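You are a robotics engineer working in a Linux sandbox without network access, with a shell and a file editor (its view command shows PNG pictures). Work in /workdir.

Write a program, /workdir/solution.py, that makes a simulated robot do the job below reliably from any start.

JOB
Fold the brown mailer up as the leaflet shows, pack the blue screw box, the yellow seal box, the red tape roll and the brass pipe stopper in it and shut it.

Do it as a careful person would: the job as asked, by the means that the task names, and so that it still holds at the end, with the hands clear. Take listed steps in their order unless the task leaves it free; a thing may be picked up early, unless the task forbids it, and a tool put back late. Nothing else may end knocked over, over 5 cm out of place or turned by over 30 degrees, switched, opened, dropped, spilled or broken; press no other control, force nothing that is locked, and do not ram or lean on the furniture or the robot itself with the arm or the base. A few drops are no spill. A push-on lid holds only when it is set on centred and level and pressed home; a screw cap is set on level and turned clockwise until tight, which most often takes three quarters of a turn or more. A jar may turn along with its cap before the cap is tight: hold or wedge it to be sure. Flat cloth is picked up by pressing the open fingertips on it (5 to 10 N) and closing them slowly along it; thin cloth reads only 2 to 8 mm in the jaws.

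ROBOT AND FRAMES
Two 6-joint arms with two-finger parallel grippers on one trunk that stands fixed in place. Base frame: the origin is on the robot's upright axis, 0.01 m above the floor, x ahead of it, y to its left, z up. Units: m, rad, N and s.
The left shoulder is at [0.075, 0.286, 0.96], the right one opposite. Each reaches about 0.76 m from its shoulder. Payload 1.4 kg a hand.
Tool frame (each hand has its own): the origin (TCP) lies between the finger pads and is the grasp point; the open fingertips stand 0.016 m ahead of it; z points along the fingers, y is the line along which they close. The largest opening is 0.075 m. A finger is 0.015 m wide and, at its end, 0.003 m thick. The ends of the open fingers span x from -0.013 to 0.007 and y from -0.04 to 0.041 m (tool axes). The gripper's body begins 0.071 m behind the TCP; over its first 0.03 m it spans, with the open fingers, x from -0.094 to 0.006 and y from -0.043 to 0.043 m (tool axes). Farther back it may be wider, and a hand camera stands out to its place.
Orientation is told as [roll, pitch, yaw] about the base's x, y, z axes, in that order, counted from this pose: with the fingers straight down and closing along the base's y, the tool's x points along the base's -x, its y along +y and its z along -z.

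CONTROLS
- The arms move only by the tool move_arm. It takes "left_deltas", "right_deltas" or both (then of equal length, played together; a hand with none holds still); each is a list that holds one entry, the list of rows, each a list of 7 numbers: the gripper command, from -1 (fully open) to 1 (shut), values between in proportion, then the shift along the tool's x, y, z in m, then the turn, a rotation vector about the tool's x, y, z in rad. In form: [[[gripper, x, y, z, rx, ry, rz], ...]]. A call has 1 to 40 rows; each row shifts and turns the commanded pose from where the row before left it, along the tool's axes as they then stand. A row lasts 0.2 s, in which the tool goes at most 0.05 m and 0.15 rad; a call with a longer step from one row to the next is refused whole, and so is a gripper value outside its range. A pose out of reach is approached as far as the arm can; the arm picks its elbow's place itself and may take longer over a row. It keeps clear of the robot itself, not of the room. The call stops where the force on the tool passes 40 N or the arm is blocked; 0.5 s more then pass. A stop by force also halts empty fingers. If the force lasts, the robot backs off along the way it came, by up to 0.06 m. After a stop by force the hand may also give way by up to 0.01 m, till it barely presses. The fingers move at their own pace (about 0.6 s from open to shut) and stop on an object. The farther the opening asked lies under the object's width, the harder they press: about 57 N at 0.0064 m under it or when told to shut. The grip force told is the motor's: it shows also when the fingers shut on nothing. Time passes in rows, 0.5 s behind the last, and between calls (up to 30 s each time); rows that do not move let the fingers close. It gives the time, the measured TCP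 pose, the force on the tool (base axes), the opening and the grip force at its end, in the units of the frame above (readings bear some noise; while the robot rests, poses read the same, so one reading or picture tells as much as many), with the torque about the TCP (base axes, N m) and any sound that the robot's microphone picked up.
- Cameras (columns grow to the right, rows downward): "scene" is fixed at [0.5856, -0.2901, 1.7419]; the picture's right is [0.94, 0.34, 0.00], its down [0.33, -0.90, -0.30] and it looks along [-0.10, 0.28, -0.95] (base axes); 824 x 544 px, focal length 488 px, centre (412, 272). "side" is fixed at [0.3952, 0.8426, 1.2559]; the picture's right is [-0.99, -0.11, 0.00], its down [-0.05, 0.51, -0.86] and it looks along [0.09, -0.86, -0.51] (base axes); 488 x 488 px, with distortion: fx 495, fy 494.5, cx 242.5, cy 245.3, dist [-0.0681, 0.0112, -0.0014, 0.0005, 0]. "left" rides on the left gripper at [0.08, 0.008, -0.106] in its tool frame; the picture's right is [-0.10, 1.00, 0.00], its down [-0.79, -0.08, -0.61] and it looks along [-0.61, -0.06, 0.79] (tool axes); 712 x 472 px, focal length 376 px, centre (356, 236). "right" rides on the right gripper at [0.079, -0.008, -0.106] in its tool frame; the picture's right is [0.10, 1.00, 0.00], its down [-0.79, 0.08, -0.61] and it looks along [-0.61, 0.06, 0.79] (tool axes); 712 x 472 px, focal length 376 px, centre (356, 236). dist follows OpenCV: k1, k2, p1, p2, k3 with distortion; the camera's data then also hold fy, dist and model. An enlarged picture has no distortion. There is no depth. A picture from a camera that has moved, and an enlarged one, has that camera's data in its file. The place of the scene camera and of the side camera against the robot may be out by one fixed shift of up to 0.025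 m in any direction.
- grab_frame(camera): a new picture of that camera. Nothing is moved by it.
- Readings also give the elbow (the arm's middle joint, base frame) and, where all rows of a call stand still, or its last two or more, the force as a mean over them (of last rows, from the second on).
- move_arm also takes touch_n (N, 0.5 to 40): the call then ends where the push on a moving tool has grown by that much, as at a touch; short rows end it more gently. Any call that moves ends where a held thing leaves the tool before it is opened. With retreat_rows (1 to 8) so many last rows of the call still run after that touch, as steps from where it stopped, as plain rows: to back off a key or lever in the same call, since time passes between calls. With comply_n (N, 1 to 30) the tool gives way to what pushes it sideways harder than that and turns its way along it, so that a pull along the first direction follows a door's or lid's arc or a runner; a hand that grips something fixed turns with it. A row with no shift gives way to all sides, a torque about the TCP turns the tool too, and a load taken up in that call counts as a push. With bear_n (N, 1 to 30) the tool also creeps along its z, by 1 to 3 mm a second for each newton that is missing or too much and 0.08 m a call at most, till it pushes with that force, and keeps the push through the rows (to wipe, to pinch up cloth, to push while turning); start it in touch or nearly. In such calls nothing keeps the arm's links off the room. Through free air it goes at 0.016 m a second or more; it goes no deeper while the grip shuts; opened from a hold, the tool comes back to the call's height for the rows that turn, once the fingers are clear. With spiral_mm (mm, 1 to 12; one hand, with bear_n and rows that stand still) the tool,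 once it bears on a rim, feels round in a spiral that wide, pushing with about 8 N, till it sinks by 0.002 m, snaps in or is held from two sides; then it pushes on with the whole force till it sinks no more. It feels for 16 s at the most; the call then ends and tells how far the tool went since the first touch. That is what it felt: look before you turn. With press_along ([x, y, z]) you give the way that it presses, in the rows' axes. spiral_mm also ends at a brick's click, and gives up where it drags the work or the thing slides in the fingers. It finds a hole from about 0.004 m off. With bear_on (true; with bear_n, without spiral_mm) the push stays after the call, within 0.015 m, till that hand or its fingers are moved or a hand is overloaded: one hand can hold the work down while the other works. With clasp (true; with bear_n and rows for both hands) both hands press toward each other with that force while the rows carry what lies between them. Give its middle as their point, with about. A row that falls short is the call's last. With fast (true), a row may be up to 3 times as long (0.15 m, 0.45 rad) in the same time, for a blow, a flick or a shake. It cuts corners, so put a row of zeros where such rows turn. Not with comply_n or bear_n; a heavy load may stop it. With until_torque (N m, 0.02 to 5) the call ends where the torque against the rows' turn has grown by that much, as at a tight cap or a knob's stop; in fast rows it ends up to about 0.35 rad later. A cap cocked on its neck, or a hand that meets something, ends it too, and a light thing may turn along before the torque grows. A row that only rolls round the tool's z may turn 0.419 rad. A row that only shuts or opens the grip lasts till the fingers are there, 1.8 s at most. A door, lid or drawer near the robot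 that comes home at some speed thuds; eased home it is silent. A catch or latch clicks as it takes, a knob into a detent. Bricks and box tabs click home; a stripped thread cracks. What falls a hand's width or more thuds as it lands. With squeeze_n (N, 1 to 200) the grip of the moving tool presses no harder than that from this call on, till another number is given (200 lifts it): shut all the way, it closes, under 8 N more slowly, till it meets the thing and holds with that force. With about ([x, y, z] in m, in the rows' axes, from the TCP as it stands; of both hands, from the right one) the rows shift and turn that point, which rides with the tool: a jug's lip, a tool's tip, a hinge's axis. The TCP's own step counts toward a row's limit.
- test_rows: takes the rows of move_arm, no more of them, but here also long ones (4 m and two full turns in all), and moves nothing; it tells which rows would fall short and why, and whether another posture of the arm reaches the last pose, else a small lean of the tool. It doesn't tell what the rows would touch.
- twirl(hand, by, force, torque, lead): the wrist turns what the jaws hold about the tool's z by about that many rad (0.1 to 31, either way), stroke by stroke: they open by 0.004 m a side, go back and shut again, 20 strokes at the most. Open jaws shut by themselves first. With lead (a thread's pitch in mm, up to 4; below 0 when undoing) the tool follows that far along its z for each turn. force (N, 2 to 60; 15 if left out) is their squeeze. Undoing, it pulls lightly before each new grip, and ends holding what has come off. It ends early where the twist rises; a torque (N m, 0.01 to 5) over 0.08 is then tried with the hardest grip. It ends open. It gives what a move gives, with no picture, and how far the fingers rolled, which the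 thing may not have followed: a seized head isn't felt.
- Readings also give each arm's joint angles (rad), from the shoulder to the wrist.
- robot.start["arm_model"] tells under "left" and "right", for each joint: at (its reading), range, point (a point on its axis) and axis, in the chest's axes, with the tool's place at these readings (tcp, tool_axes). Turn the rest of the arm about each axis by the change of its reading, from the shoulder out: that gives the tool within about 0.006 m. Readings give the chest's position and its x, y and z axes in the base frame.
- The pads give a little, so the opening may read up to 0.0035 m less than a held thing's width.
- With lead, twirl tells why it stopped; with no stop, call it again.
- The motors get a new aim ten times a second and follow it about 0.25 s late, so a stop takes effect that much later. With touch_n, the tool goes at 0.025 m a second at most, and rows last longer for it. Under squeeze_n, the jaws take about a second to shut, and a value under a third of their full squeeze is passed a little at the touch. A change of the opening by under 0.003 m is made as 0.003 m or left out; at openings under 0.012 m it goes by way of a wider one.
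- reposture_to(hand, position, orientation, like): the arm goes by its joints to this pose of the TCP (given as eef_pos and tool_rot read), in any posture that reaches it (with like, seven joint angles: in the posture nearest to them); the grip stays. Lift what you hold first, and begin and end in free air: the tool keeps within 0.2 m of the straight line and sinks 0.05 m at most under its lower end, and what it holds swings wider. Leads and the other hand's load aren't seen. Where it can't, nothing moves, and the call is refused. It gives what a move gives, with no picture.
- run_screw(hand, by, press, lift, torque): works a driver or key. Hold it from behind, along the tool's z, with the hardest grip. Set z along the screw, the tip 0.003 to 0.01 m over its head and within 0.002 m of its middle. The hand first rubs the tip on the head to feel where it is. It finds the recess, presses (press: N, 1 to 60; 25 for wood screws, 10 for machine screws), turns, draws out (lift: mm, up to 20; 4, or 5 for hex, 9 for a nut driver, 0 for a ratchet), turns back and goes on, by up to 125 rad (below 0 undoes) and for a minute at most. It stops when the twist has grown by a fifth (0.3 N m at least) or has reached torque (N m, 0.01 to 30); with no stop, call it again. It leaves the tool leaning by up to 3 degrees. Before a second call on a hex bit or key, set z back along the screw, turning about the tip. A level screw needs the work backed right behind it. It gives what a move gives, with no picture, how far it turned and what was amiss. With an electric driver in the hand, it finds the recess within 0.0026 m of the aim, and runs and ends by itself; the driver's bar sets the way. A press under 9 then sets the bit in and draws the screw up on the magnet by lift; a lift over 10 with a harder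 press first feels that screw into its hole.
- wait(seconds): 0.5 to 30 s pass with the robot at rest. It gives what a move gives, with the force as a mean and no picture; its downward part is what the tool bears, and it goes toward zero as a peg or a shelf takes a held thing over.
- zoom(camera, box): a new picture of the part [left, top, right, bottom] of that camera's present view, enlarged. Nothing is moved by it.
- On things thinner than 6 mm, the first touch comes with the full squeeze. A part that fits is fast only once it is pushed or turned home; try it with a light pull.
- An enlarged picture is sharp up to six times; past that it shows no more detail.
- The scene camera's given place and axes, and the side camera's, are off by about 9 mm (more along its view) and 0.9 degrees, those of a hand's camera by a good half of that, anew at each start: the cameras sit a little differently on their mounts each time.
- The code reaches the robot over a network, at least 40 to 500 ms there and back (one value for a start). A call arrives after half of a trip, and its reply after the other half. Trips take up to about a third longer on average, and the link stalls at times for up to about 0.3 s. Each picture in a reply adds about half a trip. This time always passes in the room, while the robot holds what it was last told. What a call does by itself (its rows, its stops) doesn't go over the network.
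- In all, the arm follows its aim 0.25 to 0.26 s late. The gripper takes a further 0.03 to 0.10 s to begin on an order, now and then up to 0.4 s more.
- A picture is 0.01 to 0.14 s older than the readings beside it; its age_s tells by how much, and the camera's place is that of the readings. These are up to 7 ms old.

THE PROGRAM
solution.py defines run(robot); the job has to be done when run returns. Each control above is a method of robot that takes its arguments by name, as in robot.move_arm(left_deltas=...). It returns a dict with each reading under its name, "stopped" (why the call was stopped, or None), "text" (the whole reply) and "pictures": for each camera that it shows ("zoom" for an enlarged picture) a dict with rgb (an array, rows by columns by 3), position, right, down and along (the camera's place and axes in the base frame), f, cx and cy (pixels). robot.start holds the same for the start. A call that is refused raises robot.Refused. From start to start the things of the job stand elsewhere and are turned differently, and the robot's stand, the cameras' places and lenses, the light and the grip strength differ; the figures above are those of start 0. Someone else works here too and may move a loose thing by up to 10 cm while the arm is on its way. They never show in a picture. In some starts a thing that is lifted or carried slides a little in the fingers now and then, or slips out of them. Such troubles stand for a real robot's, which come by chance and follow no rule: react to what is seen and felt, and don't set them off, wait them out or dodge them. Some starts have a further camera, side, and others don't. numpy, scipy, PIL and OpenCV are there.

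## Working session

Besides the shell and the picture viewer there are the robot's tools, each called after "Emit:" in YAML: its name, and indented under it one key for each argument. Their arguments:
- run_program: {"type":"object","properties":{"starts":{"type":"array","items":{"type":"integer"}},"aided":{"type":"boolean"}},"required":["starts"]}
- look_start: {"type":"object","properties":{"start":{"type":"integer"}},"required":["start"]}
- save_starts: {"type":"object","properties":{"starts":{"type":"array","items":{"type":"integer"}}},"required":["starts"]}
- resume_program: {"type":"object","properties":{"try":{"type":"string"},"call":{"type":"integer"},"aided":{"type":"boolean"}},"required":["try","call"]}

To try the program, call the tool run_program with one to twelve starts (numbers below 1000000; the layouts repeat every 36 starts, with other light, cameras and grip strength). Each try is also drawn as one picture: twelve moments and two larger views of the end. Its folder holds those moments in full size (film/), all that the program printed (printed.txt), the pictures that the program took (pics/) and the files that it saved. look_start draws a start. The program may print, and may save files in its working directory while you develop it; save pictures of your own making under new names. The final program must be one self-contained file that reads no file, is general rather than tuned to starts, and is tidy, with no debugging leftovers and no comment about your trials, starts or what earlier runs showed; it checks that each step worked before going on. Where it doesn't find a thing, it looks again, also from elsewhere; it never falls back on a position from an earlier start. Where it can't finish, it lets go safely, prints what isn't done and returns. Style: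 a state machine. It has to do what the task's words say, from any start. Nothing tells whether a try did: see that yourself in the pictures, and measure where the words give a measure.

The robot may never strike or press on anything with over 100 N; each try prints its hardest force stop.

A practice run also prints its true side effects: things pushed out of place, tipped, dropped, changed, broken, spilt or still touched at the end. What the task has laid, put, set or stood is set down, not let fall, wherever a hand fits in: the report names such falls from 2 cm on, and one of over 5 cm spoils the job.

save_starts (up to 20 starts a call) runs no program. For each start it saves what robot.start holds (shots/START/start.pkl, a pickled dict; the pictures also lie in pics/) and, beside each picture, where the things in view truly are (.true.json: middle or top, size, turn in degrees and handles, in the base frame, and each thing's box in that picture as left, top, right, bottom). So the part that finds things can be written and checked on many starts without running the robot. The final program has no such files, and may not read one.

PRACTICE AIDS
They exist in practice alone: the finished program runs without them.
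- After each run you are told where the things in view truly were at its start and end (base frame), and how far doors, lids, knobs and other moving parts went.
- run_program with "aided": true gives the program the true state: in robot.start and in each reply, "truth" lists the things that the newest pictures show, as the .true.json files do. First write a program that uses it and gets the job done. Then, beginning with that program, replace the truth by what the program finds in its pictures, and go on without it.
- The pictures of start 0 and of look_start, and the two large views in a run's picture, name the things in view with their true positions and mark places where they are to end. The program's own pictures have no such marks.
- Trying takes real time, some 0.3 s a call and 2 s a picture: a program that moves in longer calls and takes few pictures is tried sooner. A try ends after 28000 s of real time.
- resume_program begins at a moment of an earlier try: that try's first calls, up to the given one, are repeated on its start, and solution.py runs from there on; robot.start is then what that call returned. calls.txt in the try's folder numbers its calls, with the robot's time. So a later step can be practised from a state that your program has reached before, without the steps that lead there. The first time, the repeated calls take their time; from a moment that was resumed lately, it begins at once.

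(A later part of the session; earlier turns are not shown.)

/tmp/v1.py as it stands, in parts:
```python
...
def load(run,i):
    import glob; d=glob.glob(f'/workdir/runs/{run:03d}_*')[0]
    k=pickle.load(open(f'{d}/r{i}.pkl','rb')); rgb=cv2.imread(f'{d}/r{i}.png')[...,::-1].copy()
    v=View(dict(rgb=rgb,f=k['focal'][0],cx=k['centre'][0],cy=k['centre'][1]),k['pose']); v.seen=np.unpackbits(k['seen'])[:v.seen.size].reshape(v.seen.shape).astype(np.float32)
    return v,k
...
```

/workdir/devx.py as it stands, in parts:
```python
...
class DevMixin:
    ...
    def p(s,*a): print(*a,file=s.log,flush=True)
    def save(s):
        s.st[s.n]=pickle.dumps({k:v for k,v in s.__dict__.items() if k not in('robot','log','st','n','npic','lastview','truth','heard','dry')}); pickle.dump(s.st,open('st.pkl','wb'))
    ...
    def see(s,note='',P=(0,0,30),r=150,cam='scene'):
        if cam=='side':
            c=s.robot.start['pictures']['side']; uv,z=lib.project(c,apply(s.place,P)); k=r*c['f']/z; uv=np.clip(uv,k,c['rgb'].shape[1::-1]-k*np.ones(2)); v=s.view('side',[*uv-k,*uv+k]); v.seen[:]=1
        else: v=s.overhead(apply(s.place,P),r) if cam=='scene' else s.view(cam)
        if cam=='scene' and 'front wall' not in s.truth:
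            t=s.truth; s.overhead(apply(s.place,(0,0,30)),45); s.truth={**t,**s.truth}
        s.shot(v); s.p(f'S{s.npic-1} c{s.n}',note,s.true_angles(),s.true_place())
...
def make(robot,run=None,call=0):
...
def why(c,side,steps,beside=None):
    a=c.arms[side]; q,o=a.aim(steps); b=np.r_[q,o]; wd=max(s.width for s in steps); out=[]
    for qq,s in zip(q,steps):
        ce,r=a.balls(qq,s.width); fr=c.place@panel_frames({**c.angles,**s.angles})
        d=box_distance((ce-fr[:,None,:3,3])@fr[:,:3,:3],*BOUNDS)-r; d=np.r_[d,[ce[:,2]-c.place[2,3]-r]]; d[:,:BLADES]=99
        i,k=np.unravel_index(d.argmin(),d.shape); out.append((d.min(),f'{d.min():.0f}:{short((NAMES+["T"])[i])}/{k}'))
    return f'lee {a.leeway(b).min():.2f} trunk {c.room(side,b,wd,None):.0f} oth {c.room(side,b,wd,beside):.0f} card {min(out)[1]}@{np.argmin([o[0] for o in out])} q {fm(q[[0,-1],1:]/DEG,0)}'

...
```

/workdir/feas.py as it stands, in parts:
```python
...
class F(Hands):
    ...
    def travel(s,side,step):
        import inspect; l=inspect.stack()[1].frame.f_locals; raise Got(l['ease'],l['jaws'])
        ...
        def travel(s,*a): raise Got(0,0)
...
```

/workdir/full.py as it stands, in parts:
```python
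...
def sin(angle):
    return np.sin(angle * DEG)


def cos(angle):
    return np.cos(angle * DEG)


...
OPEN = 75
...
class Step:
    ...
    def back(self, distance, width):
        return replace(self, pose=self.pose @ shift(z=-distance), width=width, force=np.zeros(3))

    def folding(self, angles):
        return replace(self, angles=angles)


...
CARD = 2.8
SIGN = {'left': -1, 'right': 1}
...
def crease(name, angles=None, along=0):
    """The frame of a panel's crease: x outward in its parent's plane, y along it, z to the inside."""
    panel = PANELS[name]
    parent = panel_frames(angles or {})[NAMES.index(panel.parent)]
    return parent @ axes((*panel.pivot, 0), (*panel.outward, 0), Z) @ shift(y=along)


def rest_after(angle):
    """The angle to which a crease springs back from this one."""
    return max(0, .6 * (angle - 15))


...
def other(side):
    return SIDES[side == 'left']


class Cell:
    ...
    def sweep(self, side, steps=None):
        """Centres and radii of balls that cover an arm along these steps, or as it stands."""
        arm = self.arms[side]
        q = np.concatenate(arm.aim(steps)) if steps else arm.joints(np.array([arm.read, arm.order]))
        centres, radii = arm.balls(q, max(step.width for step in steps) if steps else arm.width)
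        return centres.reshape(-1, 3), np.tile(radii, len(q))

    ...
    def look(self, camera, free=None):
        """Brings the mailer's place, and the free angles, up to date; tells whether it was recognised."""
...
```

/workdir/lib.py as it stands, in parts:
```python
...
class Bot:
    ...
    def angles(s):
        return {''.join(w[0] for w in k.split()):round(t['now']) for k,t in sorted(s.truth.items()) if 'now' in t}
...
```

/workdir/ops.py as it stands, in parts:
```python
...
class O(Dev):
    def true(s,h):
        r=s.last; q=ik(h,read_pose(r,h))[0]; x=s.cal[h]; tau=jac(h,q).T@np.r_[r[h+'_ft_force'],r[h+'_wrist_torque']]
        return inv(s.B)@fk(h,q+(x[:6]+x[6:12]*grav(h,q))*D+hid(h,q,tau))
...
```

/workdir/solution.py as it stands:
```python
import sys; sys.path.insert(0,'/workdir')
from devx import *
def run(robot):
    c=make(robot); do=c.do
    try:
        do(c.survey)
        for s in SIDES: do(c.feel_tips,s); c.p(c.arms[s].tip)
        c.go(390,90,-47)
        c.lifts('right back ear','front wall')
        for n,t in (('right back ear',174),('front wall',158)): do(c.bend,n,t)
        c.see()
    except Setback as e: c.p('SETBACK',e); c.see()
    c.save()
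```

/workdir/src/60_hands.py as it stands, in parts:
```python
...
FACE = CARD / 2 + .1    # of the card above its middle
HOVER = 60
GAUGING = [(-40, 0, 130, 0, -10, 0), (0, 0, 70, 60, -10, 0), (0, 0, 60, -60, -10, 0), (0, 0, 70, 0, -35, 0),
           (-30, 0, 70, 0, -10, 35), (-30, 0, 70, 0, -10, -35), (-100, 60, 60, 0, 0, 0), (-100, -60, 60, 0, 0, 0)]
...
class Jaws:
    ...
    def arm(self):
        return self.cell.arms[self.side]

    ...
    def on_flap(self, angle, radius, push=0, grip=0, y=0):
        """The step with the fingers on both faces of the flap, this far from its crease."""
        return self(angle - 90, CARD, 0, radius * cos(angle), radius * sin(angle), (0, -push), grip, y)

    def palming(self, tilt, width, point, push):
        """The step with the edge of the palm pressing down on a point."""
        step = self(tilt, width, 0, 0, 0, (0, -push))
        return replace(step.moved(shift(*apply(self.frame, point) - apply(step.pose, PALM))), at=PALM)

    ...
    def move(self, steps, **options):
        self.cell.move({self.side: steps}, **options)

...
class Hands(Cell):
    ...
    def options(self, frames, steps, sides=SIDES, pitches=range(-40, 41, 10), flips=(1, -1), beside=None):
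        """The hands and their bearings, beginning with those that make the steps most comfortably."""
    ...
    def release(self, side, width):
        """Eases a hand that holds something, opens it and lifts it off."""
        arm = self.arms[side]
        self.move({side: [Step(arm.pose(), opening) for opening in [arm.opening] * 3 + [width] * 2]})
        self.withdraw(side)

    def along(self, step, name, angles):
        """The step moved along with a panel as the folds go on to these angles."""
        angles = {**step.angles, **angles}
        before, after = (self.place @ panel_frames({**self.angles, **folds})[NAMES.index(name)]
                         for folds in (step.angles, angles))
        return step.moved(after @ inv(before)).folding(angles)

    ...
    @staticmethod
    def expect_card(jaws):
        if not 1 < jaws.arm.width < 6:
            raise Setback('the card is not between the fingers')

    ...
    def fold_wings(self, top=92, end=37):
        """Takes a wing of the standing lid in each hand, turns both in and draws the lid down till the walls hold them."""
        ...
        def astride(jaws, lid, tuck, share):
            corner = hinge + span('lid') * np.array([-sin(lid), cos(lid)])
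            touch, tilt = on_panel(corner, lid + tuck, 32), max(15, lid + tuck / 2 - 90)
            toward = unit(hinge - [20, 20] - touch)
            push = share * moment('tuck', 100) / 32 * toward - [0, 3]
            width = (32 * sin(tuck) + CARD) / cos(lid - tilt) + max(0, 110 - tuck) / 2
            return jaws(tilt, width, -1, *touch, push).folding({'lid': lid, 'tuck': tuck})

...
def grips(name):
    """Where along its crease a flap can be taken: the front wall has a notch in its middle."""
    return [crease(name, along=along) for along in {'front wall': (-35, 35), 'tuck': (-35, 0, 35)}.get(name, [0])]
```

```bash
cd /workdir && sed -n 301,570p src/60_hands.py; cat devx.py dry.py lg v.py crop.py build.py
```

```text
        def pressing(jaws, angle, tilt, width, radius, share=1):
            """The outer fingertip stands on the flap's back."""
            along, back = np.array([cos(angle), sin(angle)]), np.array([sin(angle), -cos(angle)])
            force = -(back + .8 * sin(angle) * along) * share * moment(name, angle) / radius
            return jaws(tilt, width, 1, *radius * along + FACE * back, force).folding({name: angle})

        def onward(jaws, radius):
            path = [jaws.on_flap(angle, radius, 5).folding({name: angle}) for angle in np.linspace(90 + tilt, turned, 10)]
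            if turned >= top:
                return path + [jaws.on_flap(angle, radius + out, 0, grip).folding({name: angle}) for angle, out, grip in (
                    (top - 20, 0, 0), (max(85, rest + 15), 0, 0), (90, 0, 30), (90, 0, 60), (90, 45, OPEN))]
            path += [pressing(jaws, *part, radius) for part in np.linspace((turned, turned - 98, 13), (top, 8, 30), 14)]
            return path + [pressing(jaws, angle, 8, width, radius, share) for angle, width, share in
                           np.linspace((top, 30, 1), (rest, 45, 0), 7)[[0, 0, *range(7)]]] + [jaws(0, OPEN, 0, 0, length + 25)]

        def steps(jaws):
            straddle, close = self.pinching(jaws, name, tilt)
            return straddle + close[-1:] + onward(jaws, length - 18)[::3]
        for turned, tilt in product(np.minimum([150, 140, 130], top), np.maximum([-25, -12, 0], self.angles[name] - 90)):
            if self.options(grips(name), steps)[0].ease > .08:
                break
        jaws = self.choose(grips(name), steps)
        self.p('turned', turned, tilt)
        jaws.move(onward(jaws, self.pinch(jaws, name, tilt)), pace=8)
        self.angles[name] = rest
        self.look(jaws.side, {name: range(16, 112, 4)})

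    def swing_ear(self, name, top=160):
        """Takes an ear of the standing front wall from above and turns it about its upright crease."""
        down = SIGN[name.split()[0]]

        def at(jaws, angle, height=38, grip=0):
            return jaws.on_flap(angle, 33, 0, grip, down * (23.5 - height)).folding({name: angle})

        def steps(jaws):
            start = max(22, self.angles.get(name, 0))
            swung = [self.along(at(jaws, angle), name, {'front wall': 88}) for angle in np.linspace(start, top, 8)]
            straddle = [jaws(start - 90, CARD, 0, 33, 34 * sin(self.angles[name]), grip=50, y=down * (23.5 - height))
                        for height in (90, 38)]
            return [*straddle, at(jaws, start), *swung]
        jaws, holder = self.choose_pair([crease(name, self.angles)], steps,
                                        [(-down * 45, 5), (-down * 90, 5), (-down * 125, 5)],
                                        pitches=range(down * 60, down * 121, down * 15))
        self.travel(jaws.side, steps(jaws)[0])
        self.look(jaws.side)
        jaws.move(steps(jaws)[1:2])
        jaws.move(steps(jaws)[2:3] * 3)
        self.expect_card(jaws)
        jaws.move(steps(jaws)[3:])
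        rest = rest_after(top)
        jaws.move([at(jaws, angle) for angle in np.linspace(top, rest, 5)[1:]]
                  + [at(jaws, rest, grip=30)] * 2 + [at(jaws, rest, 100, OPEN)])
        self.angles[name] = rest
        self.look(jaws.side, {name: range(0, 104, 4), 'front wall': range(76, 101, 4)})
        self.withdraw(holder.side)

    def clinch_ear(self, name):
        """Pushes a front ear on with the edge of one finger and squeezes it flat against the front wall."""
        sign = SIGN[name.split()[0]]

        def steps(jaws):
            lead = 22 * np.tan((42 - abs(jaws.pitch)) * DEG)        # of the finger's slanting edge at the ear's top
            return [jaws(0, width, -1, x, z, y=sign * (y + lead)) for width, x, y, z in (
                (52, -30, 120, 90), (52, -30, 120, 40), (52, -30, 82, 40), (28, -28, 78, 40), (24, -24, 68, 40),
                (14, -14, 58, 40), *[(0, -4, 56, 40)] * 3, (14, -14, 58, 42), (30, -30, 66, 44),
                (32, -32, 108, 46), (50, -32, 108, 90))]
        jaws, holder = self.choose_pair([crease('front wall')], steps, [(-sign * x, 5) for x in (45, 90, 125)],
                                        pitches=[-sign * pitch for pitch in (5, 15, 25, 35)], flips=[sign])
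        path = steps(jaws)
        self.travel(jaws.side, path[0])
        jaws.move(path[1:8], pace=8, squeeze=20)
        self.see('clinched', (sign * 60, -40, 30), 130)
        jaws.move(path[8:])
        self.angles[name] = 92
        self.see('after', (sign * 60, -40, 30), 130)
        self.withdraw(holder.side)

    def raise_side(self, side, holder=None):
        """Takes a side flap by its standing inner wall and creases its outer wall."""
        inner, outer = f'{side} inner wall', f'{side} outer wall'
        tilt = max(-25, self.angles[inner] - 90)

        def raised(jaws, angle, force):
            step = self.along(self.pinching(jaws, inner, tilt)[1][-1], inner,
                              {outer: angle, inner: 90 + tilt + (-80 - tilt) * angle / 90})
            return replace(step, force=jaws.frame[:3, :3] @ [-sin(angle), 0, cos(angle)] * force)

        def steps(jaws):
            return self.pinching(jaws, inner, tilt)[0] + [raised(jaws, angle, 1 + angle / 45) for angle in range(15, 91, 15)]
        if holder:
            jaws = self.options(grips(inner), steps, [other(holder)], beside=self.sweep(holder))[0]
            self.p('raise', jaws.flip, jaws.pitch, jaws.ease)
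            holder = None
        else:
            jaws, holder = self.choose_pair(grips(inner), steps, [(-SIGN[side] * x, 5) for x in (25, 50)])
        self.pinch(jaws, inner, tilt)
        jaws.move(steps(jaws)[2:], pace=8)
        self.see('raised', (0, 0, 0), 160)
        last = raised(jaws, 45, 0)
        jaws.move([raised(jaws, 68, 2), last] + [replace(last, width=40)] * 2 + [last.back(45, OPEN)])
        self.angles[outer] = 45
        self.look(jaws.side, {outer: range(0, 64, 4), inner: range(16, 64, 4)})
        if holder:
            self.withdraw(holder.side)

    def raise_back(self, side, hold):
        """Turns the back wall upright by its ear on this side, and holds it there or lets it spring back."""
        ear, sign, start = f'{side} back ear', SIGN[side], self.angles.get('back wall', 0)

        def at(jaws, angle, grip=0, push=0):
            step = jaws(0, CARD, 0, 0, 24, grip=grip, y=sign * 5).folding({ear: 90})
            return replace(self.along(step, 'back wall', {'back wall': angle}), force=-push * Z)

        def over(jaws, angle):
            return at(replace(jaws, pitch=sign * (15 - angle)), angle).back(55, 60)

        def steps(jaws):
            return [over(jaws, start), at(jaws, start, 44), at(jaws, start),
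                    *(at(jaws, angle, 0, 8) for angle in np.linspace(start, 91, 8))]
        jaws = self.choose([crease(ear, self.angles)], steps, sides=[side], pitches=[-sign * k for k in range(31, 48, 4)])
        self.travel(side, steps(jaws)[0])
        jaws.move(steps(jaws)[1:2])
        jaws.move(steps(jaws)[2:3] * 3)
        self.expect_card(jaws)
        jaws.move(steps(jaws)[3:])
        self.see('up', (0, 0, 0), 160)
        if hold:
            jaws.move([at(jaws, 91, 0, 18)])
            self.angles.update({ear: 90, 'back wall': 90})
            return jaws
        rest = rest_after(90)
        jaws.move([at(jaws, angle, 0, 3) for angle in np.linspace(90, rest, 4)]
                  + [at(jaws, rest, 40)] * 2 + [over(jaws, rest)])
        self.angles['back wall'] = rest
        self.look(side, {'back wall': range(0, 60, 4)})

    def roll(self, side):
        """Rolls a creased side flap over the ears between the open fingers and presses its tabs home with the palm."""
        outer, top, inner = (f'{side} {part}' for part in ('outer wall', 'wall top', 'inner wall'))

        def folded(jaws, angle, radius, tilt):
            """The inner wall lies at this angle to the table."""
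            x, z = -7 + radius * cos(angle) + FACE * sin(angle), 67 + radius * sin(angle) - FACE * cos(angle)
            return jaws(tilt, (FACE - x) / cos(tilt), -1, x, z, (-4, -4)).folding(
                {outer: 90, top: (angle - 90) / 2, inner: (angle - 90) / 2})

        def steps(jaws):
            return [jaws(-40, OPEN, -1, 90, 88),
                    jaws(-40, OPEN, -1, 40, 93, (-2, 0)).folding({outer: 60, inner: 35}),
                    jaws(-40, OPEN, -1, -8, 97, (-2, 0)).folding({outer: 80, top: 10, inner: 40}),
                    jaws(-40, 60, -1, -27, 86, (-2, -2)).folding({outer: 90, top: 20, inner: 45}),
                    *(folded(jaws, *stage) for stage in ((180, 24, -40), (205, 24, -40), (225, 28, -36), (240, 35, -26),
                                                         (250, 42, -14), (260, 44, -7), (270, 45, -3)))]
        jaws = self.options([crease(outer, along=SIGN[side] * 30)], steps, [side],
                            [SIGN[side] * pitch for pitch in (39, 42, 45)], beside=self.sweep(other(side)))[0]
        self.p('roll', jaws.flip, jaws.pitch, jaws.ease)
        path = steps(jaws)
        self.travel(side, path[0])
        self.heard = ''
        for a, b in ((1, 4), (4, 8), (8, 11)):
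            jaws.move(path[a:b], pace=6, spin=3)
            self.see('roll', (SIGN[side] * 60, 0, 30), 130)
        self.angles.update(path[-1].angles)
        for _ in range(4):      # the tabs ride up on the base only while the fingers ease off
            if jaws.arm.width < 12.5:
                break
            jaws.move([jaws(2, jaws.arm.width + 7, 1, FACE + 2, 24)] * 2 + [jaws(-6, 9, 1, FACE, 25, (-3, 0))] * 3)
            self.see('pump', (SIGN[side] * 60, 0, 30), 130)
        palm = jaws.palm()
        jaws.move([jaws.palming(0, 10, (-3.5, palm[1], z), push) for z, push in ((76, 4), (70, 10))], pace=5, spin=3)
        palm = jaws.palm()
        self.see(f'land {palm}', (SIGN[side] * 60, 0, 30), 130)
        for push, width in ((24, 15), (28, 15), (30, 18), (30, 13)):
            jaws.move([jaws.palming(0, 10, palm, 20)] + [jaws.palming(0, width, palm, 20)] * 2
                      + [jaws.palming(2, width, palm - [1, 0, 1], push)] * 2
                      + [jaws.palming(0, 9, palm - [1, 0, 1], push)] * 3)
            self.see(f'press {jaws.palm()}', (SIGN[side] * 60, 0, 30), 130)
            if self.heard.count('click') >= 2:
                break
        else:
            raise Setback('the tabs did not click home')
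        jaws.move([jaws.palming(0, 0, palm, 15)])
        return jaws

    def fold_wings(self, top=92, end=37):
        """Takes a wing of the standing lid in each hand, turns both in and draws the lid down till the walls hold them."""
        start = self.angles.get('lid', 0)

        def steps(jaws):
            name, sign = f'{jaws.side} wing', SIGN[jaws.side]

            def at(angle, lid=start, grip=0):
                step = jaws.on_flap(angle, 34, 0, grip, -10 * sign).folding({name: angle})
                return replace(self.along(step, name, {'lid': lid}), force=-2 * Z * (lid > start and not grip))
            first, last = self.angles.get(name, 0), at(90, end, 12)
            return [at(first).back(50, 60), at(first, grip=40), *[at(first)] * 3,
                    *map(at, np.linspace(first, top, 9)[1:]), *(at(np.interp(lid, (16, 30), (top, 90)), lid) for lid in np.linspace(start, end, 7)[1:]),
                    at(90, end), last, last, last.moved(shift(*self.place[:3, :3] @ [0, -45, 10])),
                    last.moved(shift(*self.place[:3, :3] @ [sign * 70, -45, 30]))]
        hands = [self.options([crease(f'{side} wing', self.angles)], steps, [side], [-SIGN[side] * 47], [-SIGN[side]])[0]
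                 for side in SIDES]
        paths = {jaws.side: steps(jaws) for jaws in hands}
        self.p('wings', *[self.why(h, paths[h])[:44] for h in SIDES],
               fm([self.room('right',self.arms['right'].aim([b])[1],b.width,self.sweep('left', [a])) for a, b in zip(*paths.values())][12:],0))
        for side in SIDES:
            self.travel(side, paths[side][0])
        self.move({side: path[1:5] for side, path in paths.items()})
        for jaws in hands:
            self.expect_card(jaws)
        for a, b in ((5, 13), (13, 19), (19, 24)):
            self.move({side: path[a:b] for side, path in paths.items()}, pace=8)
            self.see('draw', (0, 0, 80), 160)
        self.angles.update({'left wing': 88, 'right wing': 88, 'lid': end - 5})

    def shut_lid(self):
        """With one hand behind the box, the other folds the tuck in between its fingers and leads the lid down."""
        start, folded = self.angles['lid'], self.angles['tuck']
        hinge = np.array([0, span('back wall')])

        def on_panel(corner, angle, along):
            return corner + along * np.array([-sin(angle), cos(angle)]) + FACE * np.array([cos(angle), sin(angle)])

        def astride(jaws, lid, tuck, share):
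            corner = hinge + span('lid') * np.array([-sin(lid), cos(lid)])
            touch, tilt = on_panel(corner, lid + tuck, 32), max(15, lid + tuck / 2 - 90)
            toward = unit(hinge - [20, 20] - touch)
            push = share * moment('tuck', 100) / 32 * toward - [0, 3]
            width = (32 * sin(tuck) + CARD) / cos(lid - tilt) + max(0, 110 - tuck) / 2
            return jaws(tilt, width, -1, *touch, push).folding({'lid': lid, 'tuck': tuck})

        def pressing(jaws, lid, tilt, width, push):
            return jaws(tilt, width, 1, *on_panel(hinge, lid, span('lid') - 28), (0, -push)).folding({'lid': lid, 'tuck': 95})

        def steps(jaws):
            first = astride(jaws, start, folded, 0)
            return [first.back(35, first.width),
                    *(astride(jaws, *stage) for stage in np.linspace((start, folded, 0), (45, 100, 1), 6)),
                    astride(jaws, 45, 110, .7), astride(jaws, 45, 120, .3),
                    *(astride(jaws, lid, 120, .2) for lid in np.linspace(50, 70, 5)),
                    pressing(jaws, 71, 28, 52, 3), pressing(jaws, 72, 10, OPEN, 3),
                    *(pressing(jaws, lid, 10, OPEN, 8) for lid in np.linspace(75, 91, 5))]

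        def backing(jaws, behind=26):
            return [jaws(0, OPEN, -1, 36, 70), jaws(-5, OPEN, -1, behind, -FACE, (0, -18)).folding({'lid': 60})]
        pairs = []
        for side in SIDES:
            backer = max((self.options([crease('back wall', along=20 * SIGN[other(side)] + 25 * flip)], backing, [side],
                                       range(-40, 41, 10), [flip])[0] for flip in (1, -1)), key=lambda jaws: jaws.ease)
            pairs.append((backer, self.options([crease('back wall', along=20 * SIGN[other(side)])], steps, [other(side)],
                                               range(-40, 41, 10), beside=self.sweep(side, backing(backer)[1:]))[0]))
        backer, jaws = max(pairs, key=lambda pair: min(pair[0].ease, pair[1].ease))
        self.p('shut', [(j.side, j.flip, j.pitch, round(j.ease, 2)) for pair in pairs for j in pair])
        self.p(self.why(backer.side, backing(backer)), '|', self.why(jaws.side, steps(jaws), self.sweep(backer.side, backing(backer)[1:])))
        path = steps(jaws)
        self.travel(backer.side, backing(backer)[0])
        backer.land(-5, OPEN, -1, 16, -FACE)
        backer.move(backing(backer, 16)[1:])
        self.travel(jaws.side, path[0])
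        for a, b in ((1, 7), (7, 9), (9, 14), (14, 16), (16, 21)):
            jaws.move(path[a:b], pace=6, spin=3)
            self.see('shut', (0, 0, 80), 160)
        self.angles.update({'lid': 90, 'tuck': 90})
        self.withdraw(jaws.side)
        self.withdraw(backer.side)


def grips(name):
    """Where along its crease a flap can be taken: the front wall has a notch in its middle."""
    return [crease(name, along=along) for along in {'front wall': (-35, 35), 'tuck': (-35, 0, 35)}.get(name, [0])]
import sys,os,copy,pickle,json
sys.path.insert(0,'/workdir')
import full
from full import *
import lib
from t_vis import draw
def short(n): return {'tuck':'tf','left wing':'llw','right wing':'rlw'}.get(n) or ''.join(w[0] for w in n.split())
fm=lambda v,n=1:' '.join(f'{x:.{n}f}' for x in np.ravel(v))
class DevMixin:
    def setup(s,call=0,st=None):
        s.log=open('log.txt','w'); s.n=call; s.st=st or {}; s.npic=0; s.truth={}; s.dry=False; s.verbose=0
    def p(s,*a): print(*a,file=s.log,flush=True)
    def save(s):
        s.st[s.n]=pickle.dumps({k:v for k,v in s.__dict__.items() if k not in('robot','log','st','n','npic','lastview','truth','heard','dry')}); pickle.dump(s.st,open('st.pkl','wb'))
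    def call(s,name,**a):
        if name!='move_arm': s.save()
        r=super().call(name,**a); s.n+=1; s.t=r.get('t')
        if name in('zoom','grab_frame'): s.truth={t['name'].replace('brown mailer ',''):t for t in r.get('truth',[])}
        for k,v in r.items():
            if name not in('zoom','grab_frame') and not k.startswith(('left','right','chest','truth','pictures','text','stopped','arm_model','stops')) and k!='t': s.p(f'  c{s.n}',k,v)
        if r.get('stopped'): s.p(f'  c{s.n} STOP',r['stopped'][:110])
        for l in r['text'].split('\n'):
            if any(w in l.lower() for w in ('out of reach',)): s.p(f'  c{s.n} !!',l[:170])
        s.save(); return r
    def view(s,camera,box=None):
        s.lastview=v=super().view(camera,box); return v
    def shot(s,v,place=None,angles=None):
        cv2.imwrite(f'v{s.npic}.png',draw(v,s.place if place is None else place,s.angles if angles is None else angles)[...,::-1]); cv2.imwrite(f'r{s.npic}.png',v.rgb[...,::-1])
        pickle.dump(dict(pose=v.pose,focal=v.focal,centre=v.centre,seen=np.packbits(v.seen>.5),place=s.place,angles=s.angles,truth=s.truth),open(f'r{s.npic}.pkl','wb')); s.npic+=1
    def true_angles(s): return ' '.join(f"{''.join(w[0] for w in k.split())}{t['now']:.0f}" for k,t in sorted(s.truth.items()) if abs(t.get('now',0))>1.5)
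    def match(s,view,free=None,**k):
        f=super().match(view,free,**k); s.shot(view,f.place,f.angles)
        s.p(f'V{s.npic-1} c{s.n} {f.share:.2f}/{f.matched.sum():.0f} d',fm(to_vector(inv(s.place)@f.place)[[0,1,2,5]],0),*[f'{short(n)}={f.angles.get(n,0):.0f}/{f.matched[NAMES.index(n)]}' for n in free or()],'|',s.true_angles()); return f
    def see(s,note='',P=(0,0,30),r=150,cam='scene'):
        if cam=='side':
            c=s.robot.start['pictures']['side']; uv,z=lib.project(c,apply(s.place,P)); k=r*c['f']/z; uv=np.clip(uv,k,c['rgb'].shape[1::-1]-k*np.ones(2)); v=s.view('side',[*uv-k,*uv+k]); v.seen[:]=1
        else: v=s.overhead(apply(s.place,P),r) if cam=='scene' else s.view(cam)
        if cam=='scene' and 'front wall' not in s.truth:
            t=s.truth; s.overhead(apply(s.place,(0,0,30)),45); s.truth={**t,**s.truth}
        s.shot(v); s.p(f'S{s.npic-1} c{s.n}',note,s.true_angles(),s.true_place())
    def true_place(s):
        t=s.truth.get('brown mailer')
        return '@'+fm(apply(inv(s.place),np.array(t['centre'])*1000),0)+f" y{t['yaw']-heading(s.place):.0f} t{t['tilt']}" if t else ''
    def watch(s,side,P,eye):
        a=s.arms[side]; P,eye=apply(s.place,P),apply(s.place,eye)
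        st=max((Step(axes(eye,X,P-eye)@turn(2,r*DEG)@turn(0,-12*DEG)@inv(a.mount),OPEN) for r in range(0,360,15)),key=lambda t:s.ease(side,[t]))
        s.p('watch',fm(s.ease(side,[st]),2)); s.travel(side,st)
    def go(c,x,y,yaw):
        g=level(x,y,c.height,yaw); v,c.verbose=c.verbose,0
        for i in range(5):
            d=to_vector(inv(g)@c.place)
            if norm(d[:2])<10 and abs(d[5])<4: break
            c.slide(g); c.p('at',fm(to_vector(c.place),0))
        c.verbose=v
    def lifts(c,*names):
        for n in names:
            for i in range(3):
                c.p('==',n,c.n); c.lift(n)
                if c.dry: c.angles[n]=19
                if c.angles.get(n,0)>14: break
    def choose(s,*a,**k):
        j=super().choose(*a,**k); s.p('choose',j.side,j.flip,j.pitch,fm(j.local[:3,3],0),f'ease {j.ease:.2f}'); return j
    def choose_pair(s,*a,**k):
        js=super().choose_pair(*a,**k); s.p('pair',*[f'{j.side} {j.flip} {j.pitch} {fm(j.local[:3,3],0)} ease {j.ease:.2f} |' for j in js]); return js
    def send(s,orders,pace,spin,**k):
        s.save(); super().send(orders,pace,spin,**k)
        for h in orders:
            e=to_vector(inv(s.arms[h].order)@s.arms[h].read)
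            if pace>40 and (norm(e[:3])>4 or norm(e[3:])>1.2): s.p(f'  c{s.n} travel err',fm(e))
    def move(s,paths,**k):
        try: super().move(paths,**k)
        except Setback as e:
            if 'cannot' in str(e):
                for h,st in paths.items(): q=s.arms[h].aim(st)[1]; s.p('  lee',fm(s.arms[h].leeway(q),2),'room',fm(s.room(h,q,st[0].width,None)),'q',fm(q[-1]/DEG,0))
            raise
    def tell(s,j,note=''):
        a=j.arm; s.p(f' c{s.n} {note} in',fm(j.tip(-1)),'out',fm(j.tip(1)[::2]),f'a{j.tilt():.1f} w{a.width:.1f} F',fm(a.force@j.frame[:3,:3],0))
class DevCell(DevMixin,Hands): pass
class Shim:
    def __init__(s,robot,start): s._r=robot; s.start=start
    def __getattr__(s,k): return getattr(s._r,k)
def make(robot,run=None,call=0):
    if run is None:
        c=DevCell(robot); c.setup(); pickle.dump({k:v for k,v in robot.start.items()},open('start.pkl','wb')); return c
    import glob,shutil
    d=glob.glob(f'/workdir/runs/{run:03d}_*')[0]; shutil.copy(d+'/start.pkl','start.pkl')
    c=DevCell(Shim(robot,pickle.load(open('start.pkl','rb')))); st={k:v for k,v in pickle.load(open(d+'/st.pkl','rb')).items() if k<=call}
    c.__dict__.update(pickle.loads(st[call])); c.setup(call,st)
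    if hasattr(type(robot),'dry'): robot.attach(c); c.dry=True
    return c

_move=Jaws.move
def _told(j,steps,**k):
    import inspect
    f=inspect.stack()[1]
    try: _move(j,steps,**k)
    finally:
        if getattr(j.cell,'verbose',1) and (not j.cell.dry or 'v' in sys.argv): j.cell.tell(j,f.function)
Jaws.move=_told

def why(c,side,steps,beside=None):
    a=c.arms[side]; q,o=a.aim(steps); b=np.r_[q,o]; wd=max(s.width for s in steps); out=[]
    for qq,s in zip(q,steps):
        ce,r=a.balls(qq,s.width); fr=c.place@panel_frames({**c.angles,**s.angles})
        d=box_distance((ce-fr[:,None,:3,3])@fr[:,:3,:3],*BOUNDS)-r; d=np.r_[d,[ce[:,2]-c.place[2,3]-r]]; d[:,:BLADES]=99
        i,k=np.unravel_index(d.argmin(),d.shape); out.append((d.min(),f'{d.min():.0f}:{short((NAMES+["T"])[i])}/{k}'))
    return f'lee {a.leeway(b).min():.2f} trunk {c.room(side,b,wd,None):.0f} oth {c.room(side,b,wd,beside):.0f} card {min(out)[1]}@{np.argmin([o[0] for o in out])} q {fm(q[[0,-1],1:]/DEG,0)}'

def _do(c,f,*a): c.p('==',c.n,f.__name__,*[x for x in a if isinstance(x,str)]); return f(*a)
DevMixin.do=_do
np.set_printoptions(precision=1,suppress=True)
DevMixin.why=why
full.fm=fm
"""offline run of solution.py with a perfect arm and no vision"""
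import sys,os; sys.path.insert(0,'/workdir'); os.makedirs('/tmp/dry',exist_ok=True); os.chdir('/tmp/dry')
from devx import *
class Fake:
    dry=True
    class Refused(Exception): pass
    def attach(s,c):
        s.c=c; s.T={h:a.order.copy() for h,a in c.arms.items()}; s.w={h:a.width for h,a in c.arms.items()}; s.t=0
        c.log=sys.stdout; c.verbose='v' in sys.argv
        Jaws.land=lambda j,t,w,f,x,z=FACE:j.move([j(t,w,f,x,z)]); DevCell.save=lambda s:None; DevCell.see=lambda *a,**k:None
        DevCell.look=lambda c,*a,**k:Fit(c.place,c.angles,np.full(len(NAMES),50),1)
    def move_arm(s,**k):
        r=dict(text='',stopped=None); s.c.heard+='click click'
        for h in SIDES:
            for row in k.get(h+'_deltas',[[]])[0]:
                assert norm(np.array(row[1:4]))<=.05 and norm(np.array(row[4:]))<=.15,row
                s.T[h]=s.T[h]@from_vector(np.array(row[1:])/np.repeat([.001,DEG],3)); s.w[h]=max(2.3,(1-row[0])*37.5)
            r.update({h+'_eef_pos':s.T[h][:3,3]/1000,h+'_tool_rot':Rotation.from_matrix(s.T[h][:3,:3]*[-1,1,-1]).as_euler('xyz'),h+'_ft_force':[0,0,6.],h+'_wrist_torque':[0,0,0.],h+'_width':s.w[h]/1000,h+'_grasp_force':0})
        return r
import solution,time
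t=time.time(); f=Fake(); solution.run(f); print('dry ok',f.c.n,round(time.time()-t))
#!/bin/sh
# lg [cols] [n runs] [tail lines]
for d in $(ls -d /workdir/runs/* | tail -${2:-1}); do echo "#### $(basename $d)"; cat $d/log.txt | grep -v "travel err" | sed -E 's/np.float64//g' | cut -c1-${1:-200} | tail -${3:-999}; done
import sys,glob,cv2
from model import sheet
a=sys.argv[1:]
d=sorted(glob.glob('/workdir/runs/*'))[-1] if a[0]=='-' else glob.glob(f'/workdir/runs/{int(a[0]):03d}_*')[0]
n=len(glob.glob(d+'/v*.png')); idx=[i%n for i in (eval(a[3],{'n':n}) if len(a)>3 else range(n))]
sheet([cv2.imread(f'{d}/{a[4] if len(a)>4 else "v"}{i}.png')[...,::-1] for i in idx],int(a[1]),float(a[2]),labels=idx)
"""crop.py RUN|- scale idx:x0,y0,x1,y1 ... -> pics/m.png (brightened)"""
import sys,glob,cv2,numpy as np
a=sys.argv[1:]
d=sorted(glob.glob('/workdir/runs/*'))[-1] if a[0]=='-' else glob.glob(f'/workdir/runs/{int(a[0]):03d}_*')[0]
out=[]
for s in a[2:]:
    i,b=s.split(':'); x0,y0,x1,y1=map(int,b.split(','))
    im=cv2.imread(f'{d}/r{i}.png' if i.isdigit() else f'{d}/{i}')[y0:y1,x0:x1]
    out.append(cv2.resize((255*(im/255.)**.7).astype(np.uint8),None,fx=float(a[1]),fy=float(a[1]),interpolation=cv2.INTER_CUBIC))
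h=max(o.shape[0] for o in out)
cv2.imwrite('/workdir/pics/m.png',np.hstack([np.pad(o,((0,h-o.shape[0]),(0,4),(0,0))) for o in out]))
import glob,sys
s='\n\n'.join(open(f).read().strip('\n')+'\n' for f in sorted(glob.glob('/workdir/src/*.py')))
open('/workdir/full.py','w').write(s)
if 'final' in sys.argv: open('/workdir/solution.py','w').write(s)
```

```bash
cd /workdir
ls runs/063_start33; cat runs/063_start33/log.txt | cut -c1-170 | head -30; cat runs/063_start33/solution.py 2>/dev/null | head -40; python3 - <<'E'
import json,glob
f=sorted(glob.glob('/workdir/shots/33/pics/*scene*.true.json'))[0]
d=json.load(open(f))
for t in (d if isinstance(d,list) else d.get('things',d)):
    if 'lid' in t['name'] or 'tuck' in t['name']: print(t)
E
```

```text
calls.txt
film
film.png
log.txt
pics
printed.txt
r0.pkl
r0.png
r1.pkl
r1.png
r2.pkl
r2.png
r3.pkl
r3.png
r4.pkl
r4.png
r5.pkl
r5.png
r6.pkl
r6.png
r7.pkl
r7.png
solution.py
st.pkl
start.pkl
v0.png
v1.png
v2.png
v3.png
v4.png
v5.png
v6.png
v7.png
== 285 tow
  c286 travel err -3.3 5.0 -5.8 1.4 -0.3 -0.3
choose left -1 0 35 -56 0 ease 0.50
S0 c291  fw89 lwt89 rbe90 rfe90 riw89 row90 rwt90 tf50 @2 1 -2 y0 t0
== 291 crease_wings
wings [(1, 30, np.float64(0.16)), (-1, -25, np.float64(0.22))] 25.362377594311667
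  c292 travel err 4.6 -1.5 0.7 0.8 0.4 -0.6
  c293 travel err -4.2 1.9 -0.4 -0.1 0.1 -0.1
S1 c298 wings lfe90 liw90 llw55 low90 lwt89 rfe90 riw89 rlw53 row90 rwt90 @-4 8 -2 y-2 t0
V2 c299 0.74/495 d -3 -0 -0 -2 llw=60/24 rlw=82/17 | lfe90 liw90 llw55 low90 lwt89 rfe90 riw89 rlw53 row90 rwt90
== 299 draw_lid
draw [(1, 30, np.float64(0.46)), (-1, -30, np.float64(0.56))]
  c300 travel err 3.7 -1.0 2.6 0.8 0.7 -0.8
  c301 travel err -4.9 2.0 -2.5 0.1 -0.1 -0.3
S3 c304 draw lbe90 liw90 llw55 low90 lwt89 l2 rbe90 rlw53 rwt90 tf45 @15 -31 -2 y-6 t0
S4 c307 draw bw91 lbe90 liw90 llw56 low90 lwt89 l3 rbe90 rlw52 rwt90 tf45 @21 -73 -2 y-11 t0
S5 c310 draw lbe90 liw90 llw55 low90 lwt89 rbe90 riw89 rlw52 row90 rwt90 @20 -73 -2 y-11 t0
V6 c311 0.80/412 d 22 -81 0 -11 l=8/1 | lbe90 liw90 llw55 low90 lwt89 rbe90 riw89 rlw52 row90 rwt90
== 311 shut_lid
shut [('left', 1, 0, np.float64(0.17)), ('right', -1, 40, np.float64(-0.22)), ('right', -1, 0, np.float64(0.17)), ('left', 1, -40, np.float64(-0.08))]
lee 0.41 trunk 83 oth 83 card 8:l/16@1 q 49 66 65 90 -39 57 69 57 86 -40 | lee 0.29 trunk -4 oth -13 card 29:l/16@8 q 3 104 42 60 -62 5 143 -2 64 -49
  c312 travel err -0.8 1.8 -5.6 0.2 -0.5 -0.5
 c313 land in 14.8 2.3 10.1 out 89.5 4.2 a-4.5 w74.9 F -0 1 0
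 c314 land in 19.0 2.4 1.7 out 93.8 -2.7 a-3.4 w74.9 F -0 2 9
 c315 shut_lid in 17.7 0.6 -3.1 out 92.1 -7.2 a-3.2 w74.5 F -5 0 14
  c317 !! left hand out of reach, approached as far as the arm can: row 2 (row 2: the arm would meet the other arm; short by 0.005 m and 0.0 rad)
 c317 shut_lid in -51.8 19.8 215.0 out 3.9 228.7 a13.8 w57.4 F 1 -1 0
SETBACK a pose was out of reach
S7 c319  bw91 lbe90 llw54 rbe90 rfe90 riw89 rlw52 row90 rwt90 tf52 @10 1 -1 y0 t1
import sys; sys.path.insert(0,'/workdir')
from devx import *
def run(robot):
    c=make(robot,62,285); do=c.do
    try:
        c.verbose=0
        do(c.tow,level(*eval(os.environ.get('P','385,30')),c.height,float(os.environ.get('W',-90)))); c.see()
        c.angles.update(lid=0,tuck=50)
        do(c.crease_wings); c.see('wings',(0,0,80),160); c.look('scene',{'left wing':range(40,80,4),'right wing':range(40,80,4)})
        do(c.draw_lid);  c.look('scene',{'lid':range(0,60,4)}); c.verbose=1
        do(c.shut_lid); c.see('end')
    except Setback as e: c.p('SETBACK',e); c.see()
    c.save()
```

View /workdir/start0/pics/000_scene.png

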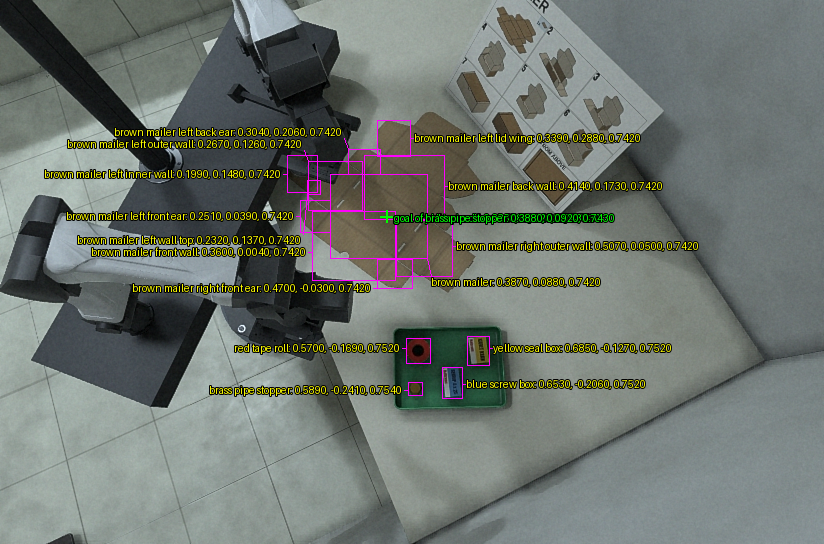

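```bash
cd /workdir && python3 - <<'E'
import pickle,glob
seen={}
for f in sorted(glob.glob('/workdir/runs/06[2-5]*/r*.pkl')):
    for k,t in pickle.load(open(f,'rb'))['truth'].items(): seen[k]=t
for k in ('lid','tuck flap','right lid wing','brown mailer'): print(seen.get(k))
E
ls runs | tail -5; grep -n "crease_wings" -r runs/06[345]*/solution.py t_lid.py | head; cat t_lid.py | head -30
```

```text
{'name': 'brown mailer lid', 'centre': [0.471, 0.011, 0.866], 'moves': 'turns', 'axis': [0.03, -1.0, 0.0], 'pivot': [0.498, 0.012, 0.818], 'now': 28.5, 'shut_open': [90.0, 0.0]}
{'name': 'brown mailer tuck flap', 'centre': [0.466, 0.009, 0.947], 'handles': [[0.45, 0.009, 0.96]], 'moves': 'turns', 'axis': [0.01, -1.0, 0.0], 'pivot': [0.488, 0.009, 0.928], 'now': 50.4, 'shut_open': [90.0, 0.0]}
{'name': 'brown mailer right lid wing', 'centre': [0.445, -0.066, 0.868], 'handles': [[0.424, -0.081, 0.875]], 'moves': 'turns', 'axis': [0.22, -0.01, -0.97], 'pivot': [0.464, -0.051, 0.87], 'now': 47.6, 'shut_open': [90.0, 0.0]}
{'name': 'brown mailer', 'centre': [0.425, 0.034, 0.753], 'size': [0.186, 0.113, 0.003], 'yaw': -94.0, 'tilt': 0, 'foot_top_z': [0.752, 0.755]}
065_start33
066_start12
066_start2
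066_start21
066_start7
runs/063_start33/solution.py:9:        do(c.crease_wings); c.see('wings',(0,0,80),160); c.look('scene',{'left wing':range(40,80,4),'right wing':range(40,80,4)})
from feas import *
B={f'{s} {n}':90 for s in SIDES for n in('back ear','front ear','outer wall','wall top','inner wall')}|{'front wall':88,'back wall':89,'tuck':56}
W=B|{'left wing':88,'right wing':88,'lid':36}
```

```bash
cd /workdir && python3 - <<'E'
import re
s=open('src/60_hands.py').read()
a=s.index('    def fold_wings(self'); b=s.index('def grips(name)')
open('old_lid.txt','w').write(s[a:b])
new='''    def hold_box(self, side, beside):
        """Takes the box by the finished wall on this side, clear of the balls beside it."""
        def steps(jaws):
            held = jaws(0, WALL, 0, -3.5, 44, (0, -8), 0)
            return [held.back(50, 50), held.back(0, 40), held.back(0, 0), held]
        jaws = self.options([crease(f'{side} outer wall', along=-SIGN[side] * far) for far in (15, 30)], steps, [side],
                            beside=beside)[0]
        self.p('hold', jaws.flip, jaws.pitch, jaws.ease)
        path = steps(jaws)
        self.travel(side, path[0])
        jaws.move(path[1:2] + path[2:3] * 3 + path[3:])
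        self.expect_card(jaws, WALL)
        return jaws

    def fold_wing(self, side, turned=130):
        """While the other hand holds the box, turns a wing in by its faces and then squeezes it against the lid."""
        name, sign = f'{side} wing', SIGN[side]
        first, rest = self.angles.get(name, 0), rest_after(turned) - 4

        def turning(jaws):
            def at(angle, grip=0):
                return jaws.on_flap(angle, 32, 0, grip).folding({name: angle})
            return [at(first).back(55, 60), at(first, 40), *[at(first)] * 3, *map(at, np.linspace(first, turned, 10)[1:]),
                    *map(at, np.linspace(turned, rest, 6)), at(rest, 30), at(rest, 30), at(rest).back(60, 50)]

        def squeezing(jaws):
            def at(angle, spare=0, lead=0):
                return jaws.astride(angle, 40, spare, lead).folding({name: angle})
            return [at(rest).back(55, OPEN), at(rest, 9),
                    *(at(angle, 2 - angle / 40, max(0, 3 - (angle - rest) / 20)) for angle in np.linspace(rest, 165, 12)),
                    *[at(170, -20)] * 3, *(at(angle, 6) for angle in np.linspace(160, 90, 5)), at(90).back(60, OPEN)]
        jaws = self.options([crease(name, self.angles)], lambda jaws: turning(jaws)[::2] + squeezing(jaws)[::2], [side],
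                            [-sign * pitch for pitch in (35, 42, 49)], [sign])[0]
        self.p('wing', jaws.pitch, self.why(side, turning(jaws)), '|', self.why(side, squeezing(jaws)))
        self.travel(side, turning(jaws)[0])
        holder = self.hold_box(other(side), self.sweep(side, turning(jaws) + squeezing(jaws)))
        jaws.move(turning(jaws)[1:5])
        self.expect_card(jaws)
        jaws.move(turning(jaws)[5:])
        self.angles[name] = rest
        self.see('turned', (0, 0, 80), 160)
        path = squeezing(jaws)
        self.travel(side, path[0])
        for a, b in ((1, 7), (7, 17), (17, 99)):
            jaws.move(path[a:b], pace=8, spin=4, squeeze=30)
            self.see('squeeze', (sign * 50, 20, 110), 120)
        self.angles[name] = 92
        self.release(holder.side, 40)

    def shut_lid(self):
        """Folds the tuck in between the fingers, leads the lid down by it and presses it home."""
        start, folded = self.angles['lid'], self.angles['tuck']

        def steps(jaws):
            def at(tuck, lid=start, spare=0, lead=0):
                return self.along(jaws.astride(tuck, 36, spare, lead).folding({'tuck': tuck}), 'lid', {'lid': lid})
            return [at(folded).back(45, OPEN), at(folded, spare=9),
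                    *(at(tuck, start, 2 - tuck / 30, max(0, 4 - (tuck - folded) / 20)) for tuck in np.linspace(folded, 125, 9)),
                    *(at(125, lid, -2) for lid in np.linspace(start, 70, 9)[1:])]


'''
s=s[:a]+new+s[b:]
s=s.replace('''    def palming(self''','''    def astride(self, angle, radius, spare=0, lead=0):
        """The step with the fingertips on the backs of the flap and of its parent, this far from their crease."""
        width = 2 * (radius * cos(angle / 2) + FACE * sin(angle / 2))
        return self(angle / 2 - 180, width, 1, -radius - lead * sin(angle / 2), -FACE + lead * cos(angle / 2),
                    grip=float(np.clip(width + spare, 0, OPEN)))

    def palming(self''')
s=s.replace('''    def expect_card(jaws):
        if not 1 < jaws.arm.width < 6:''','''    def expect_card(jaws, thickness=CARD):
        if not thickness / 3 < jaws.arm.width < thickness + 3.2:''')
s=s.replace("HOVER = 60\n","WALL = 9.8             # thickness of a finished side wall\nHOVER = 60\n")
open('src/60_hands.py','w').write(s)
for f in ('devx.py',):
    t=open(f).read()
    t=t.replace("d=glob.glob(f'/workdir/runs/{run:03d}_*')[0]; shutil","d=rundir(run); shutil")
    t=t.replace("class Shim:","def rundir(run):\n    import glob\n    if run=='-': return sorted(glob.glob('/workdir/runs/*'))[-1]\n    n,_,k=str(run).partition('/'); return glob.glob(f'/workdir/runs/{int(n):03d}_start{k or \"*\"}')[0]\nclass Shim:")
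    open(f,'w').write(t)
for f in ('v.py','crop.py'):
    t=open(f).read()
    t=t.replace("glob.glob(f'/workdir/runs/{int(a[0]):03d}_*')[0]","glob.glob('/workdir/runs/%03d_start%s'%(int(a[0].split('/')[0]),(a[0]+'/*').split('/')[1]))[0]")
    open(f,'w').write(t)
E
cat > solution.py <<'E'
import sys; sys.path.insert(0,'/workdir')
from devx import *
def run(robot):
    c=make(robot,63,291); do=c.do
    try:
        c.verbose=1
        c.angles.update(lid=0,tuck=50)
        do(c.fold_wing,'right'); do(c.fold_wing,'left'); c.see('end',(0,0,80),160)
    except Setback as e: c.p('SETBACK',e); c.see()
    c.save()
E
python3 build.py && python3 dry.py; cat feas.py
```

```text
== 291 fold_wing right
wing -42 lee -1.07 trunk 75 oth 75 card 14:tf/31@13 q 31 96 54 42 91 -13 152 -4 101 -168 | lee -0.64 trunk 47 oth 47 card -2:l/16@2 q 80 14 125 57 36 78 14 120 51 46
hold 1 -10 -0.24951742688522388
SETBACK the card is not between the fingers
dry ok 294 0
import sys,os; sys.path.insert(0,'/workdir'); os.makedirs('/tmp/dry',exist_ok=True); os.chdir('/tmp/dry')
from devx import *
class Got(Exception): pass
class F(Hands):
    def park(s,side): pass
    def choose(s,frames,steps,**k): j=s.options(frames,steps,**k)[0]; raise Got(j.ease,j)
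    def choose_pair(s,frames,steps,spots,push=22,**k):
        if s.solo: s.choose(frames,steps,**k)
        s.last=[]
        try: super().choose_pair(frames,steps,spots,push,**k)
        except Setback: raise Got(-1,None)
    def travel(s,side,step):
        import inspect; l=inspect.stack()[1].frame.f_locals; raise Got(l['ease'],l['jaws'])
def cell():
    d='/workdir/runs/036_start33'; c=F(Shim(None,pickle.load(open(d+'/start.pkl','rb')))); c.solo=1; return c
def rate(c,op,angles,x,y,yaw):
    c.place=level(x,y,752,yaw); c.angles=dict(angles)
    try: op(c)
    except Got as g: return g.args
def table(name,op,angles,solo=1,xs=(340,380,420,460),ys=(-60,0,60,120,180),yaws=(-50,-70,-90)):
    c=cell(); c.solo=solo; print(name,'| cols y',ys,'x yaws',yaws)
    for x in xs:
        out=[]
        for yaw in yaws:
            for y in ys:
                e,j=rate(c,op,angles,x,y,yaw); out.append('  .' if e<0 else f'{j.side[0]}{min(99,e*100):02.0f}')
            out.append('|')
        print(x,*out,flush=True)
A1={'right back ear':73,'left back ear':73,'left inner wall':46,'right inner wall':46,'front wall':90}
A2={**A1,'left front ear':73,'right front ear':73}
def explain(c,j,w,beside=None):
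    q,o=j.arm.aim(w); b=np.r_[q,o]; wd=max(s.width for s in w)
    return f'{j.side} {j.flip} {j.pitch} {fm(j.local[:3,3],0)} e{j.ease:.2f} lee {j.arm.leeway(b).min():.2f} trunk {c.room(j.side,b,wd,None):.0f} oth {c.room(j.side,b,wd,beside):.0f} card {fm([c.clearance(j.side,a,s.width,BLADES,s.angles) for a,s in zip(q,w)],0)} q {fm(q[[0,-1],1:]/DEG,0)}'
def detail(op,angles,*spot,n=4):
    class G(F):
        def options(s,frames,steps,*a,**k):
            o=super().options(frames,steps,*a,**k)
            for j in o[:1 if steps.__name__=='pressing' else n]: print(steps.__name__,j.side,j.flip,j.pitch,fm(j.local[:3,3],0),why(s,j.side,steps(j),k.get('beside')))
            return o
        def p(s,*a): pass
        def travel(s,*a): raise Got(0,0)
    c=cell(); c.__class__=G; c.solo=0; rate(c,op,angles,*spot)
```

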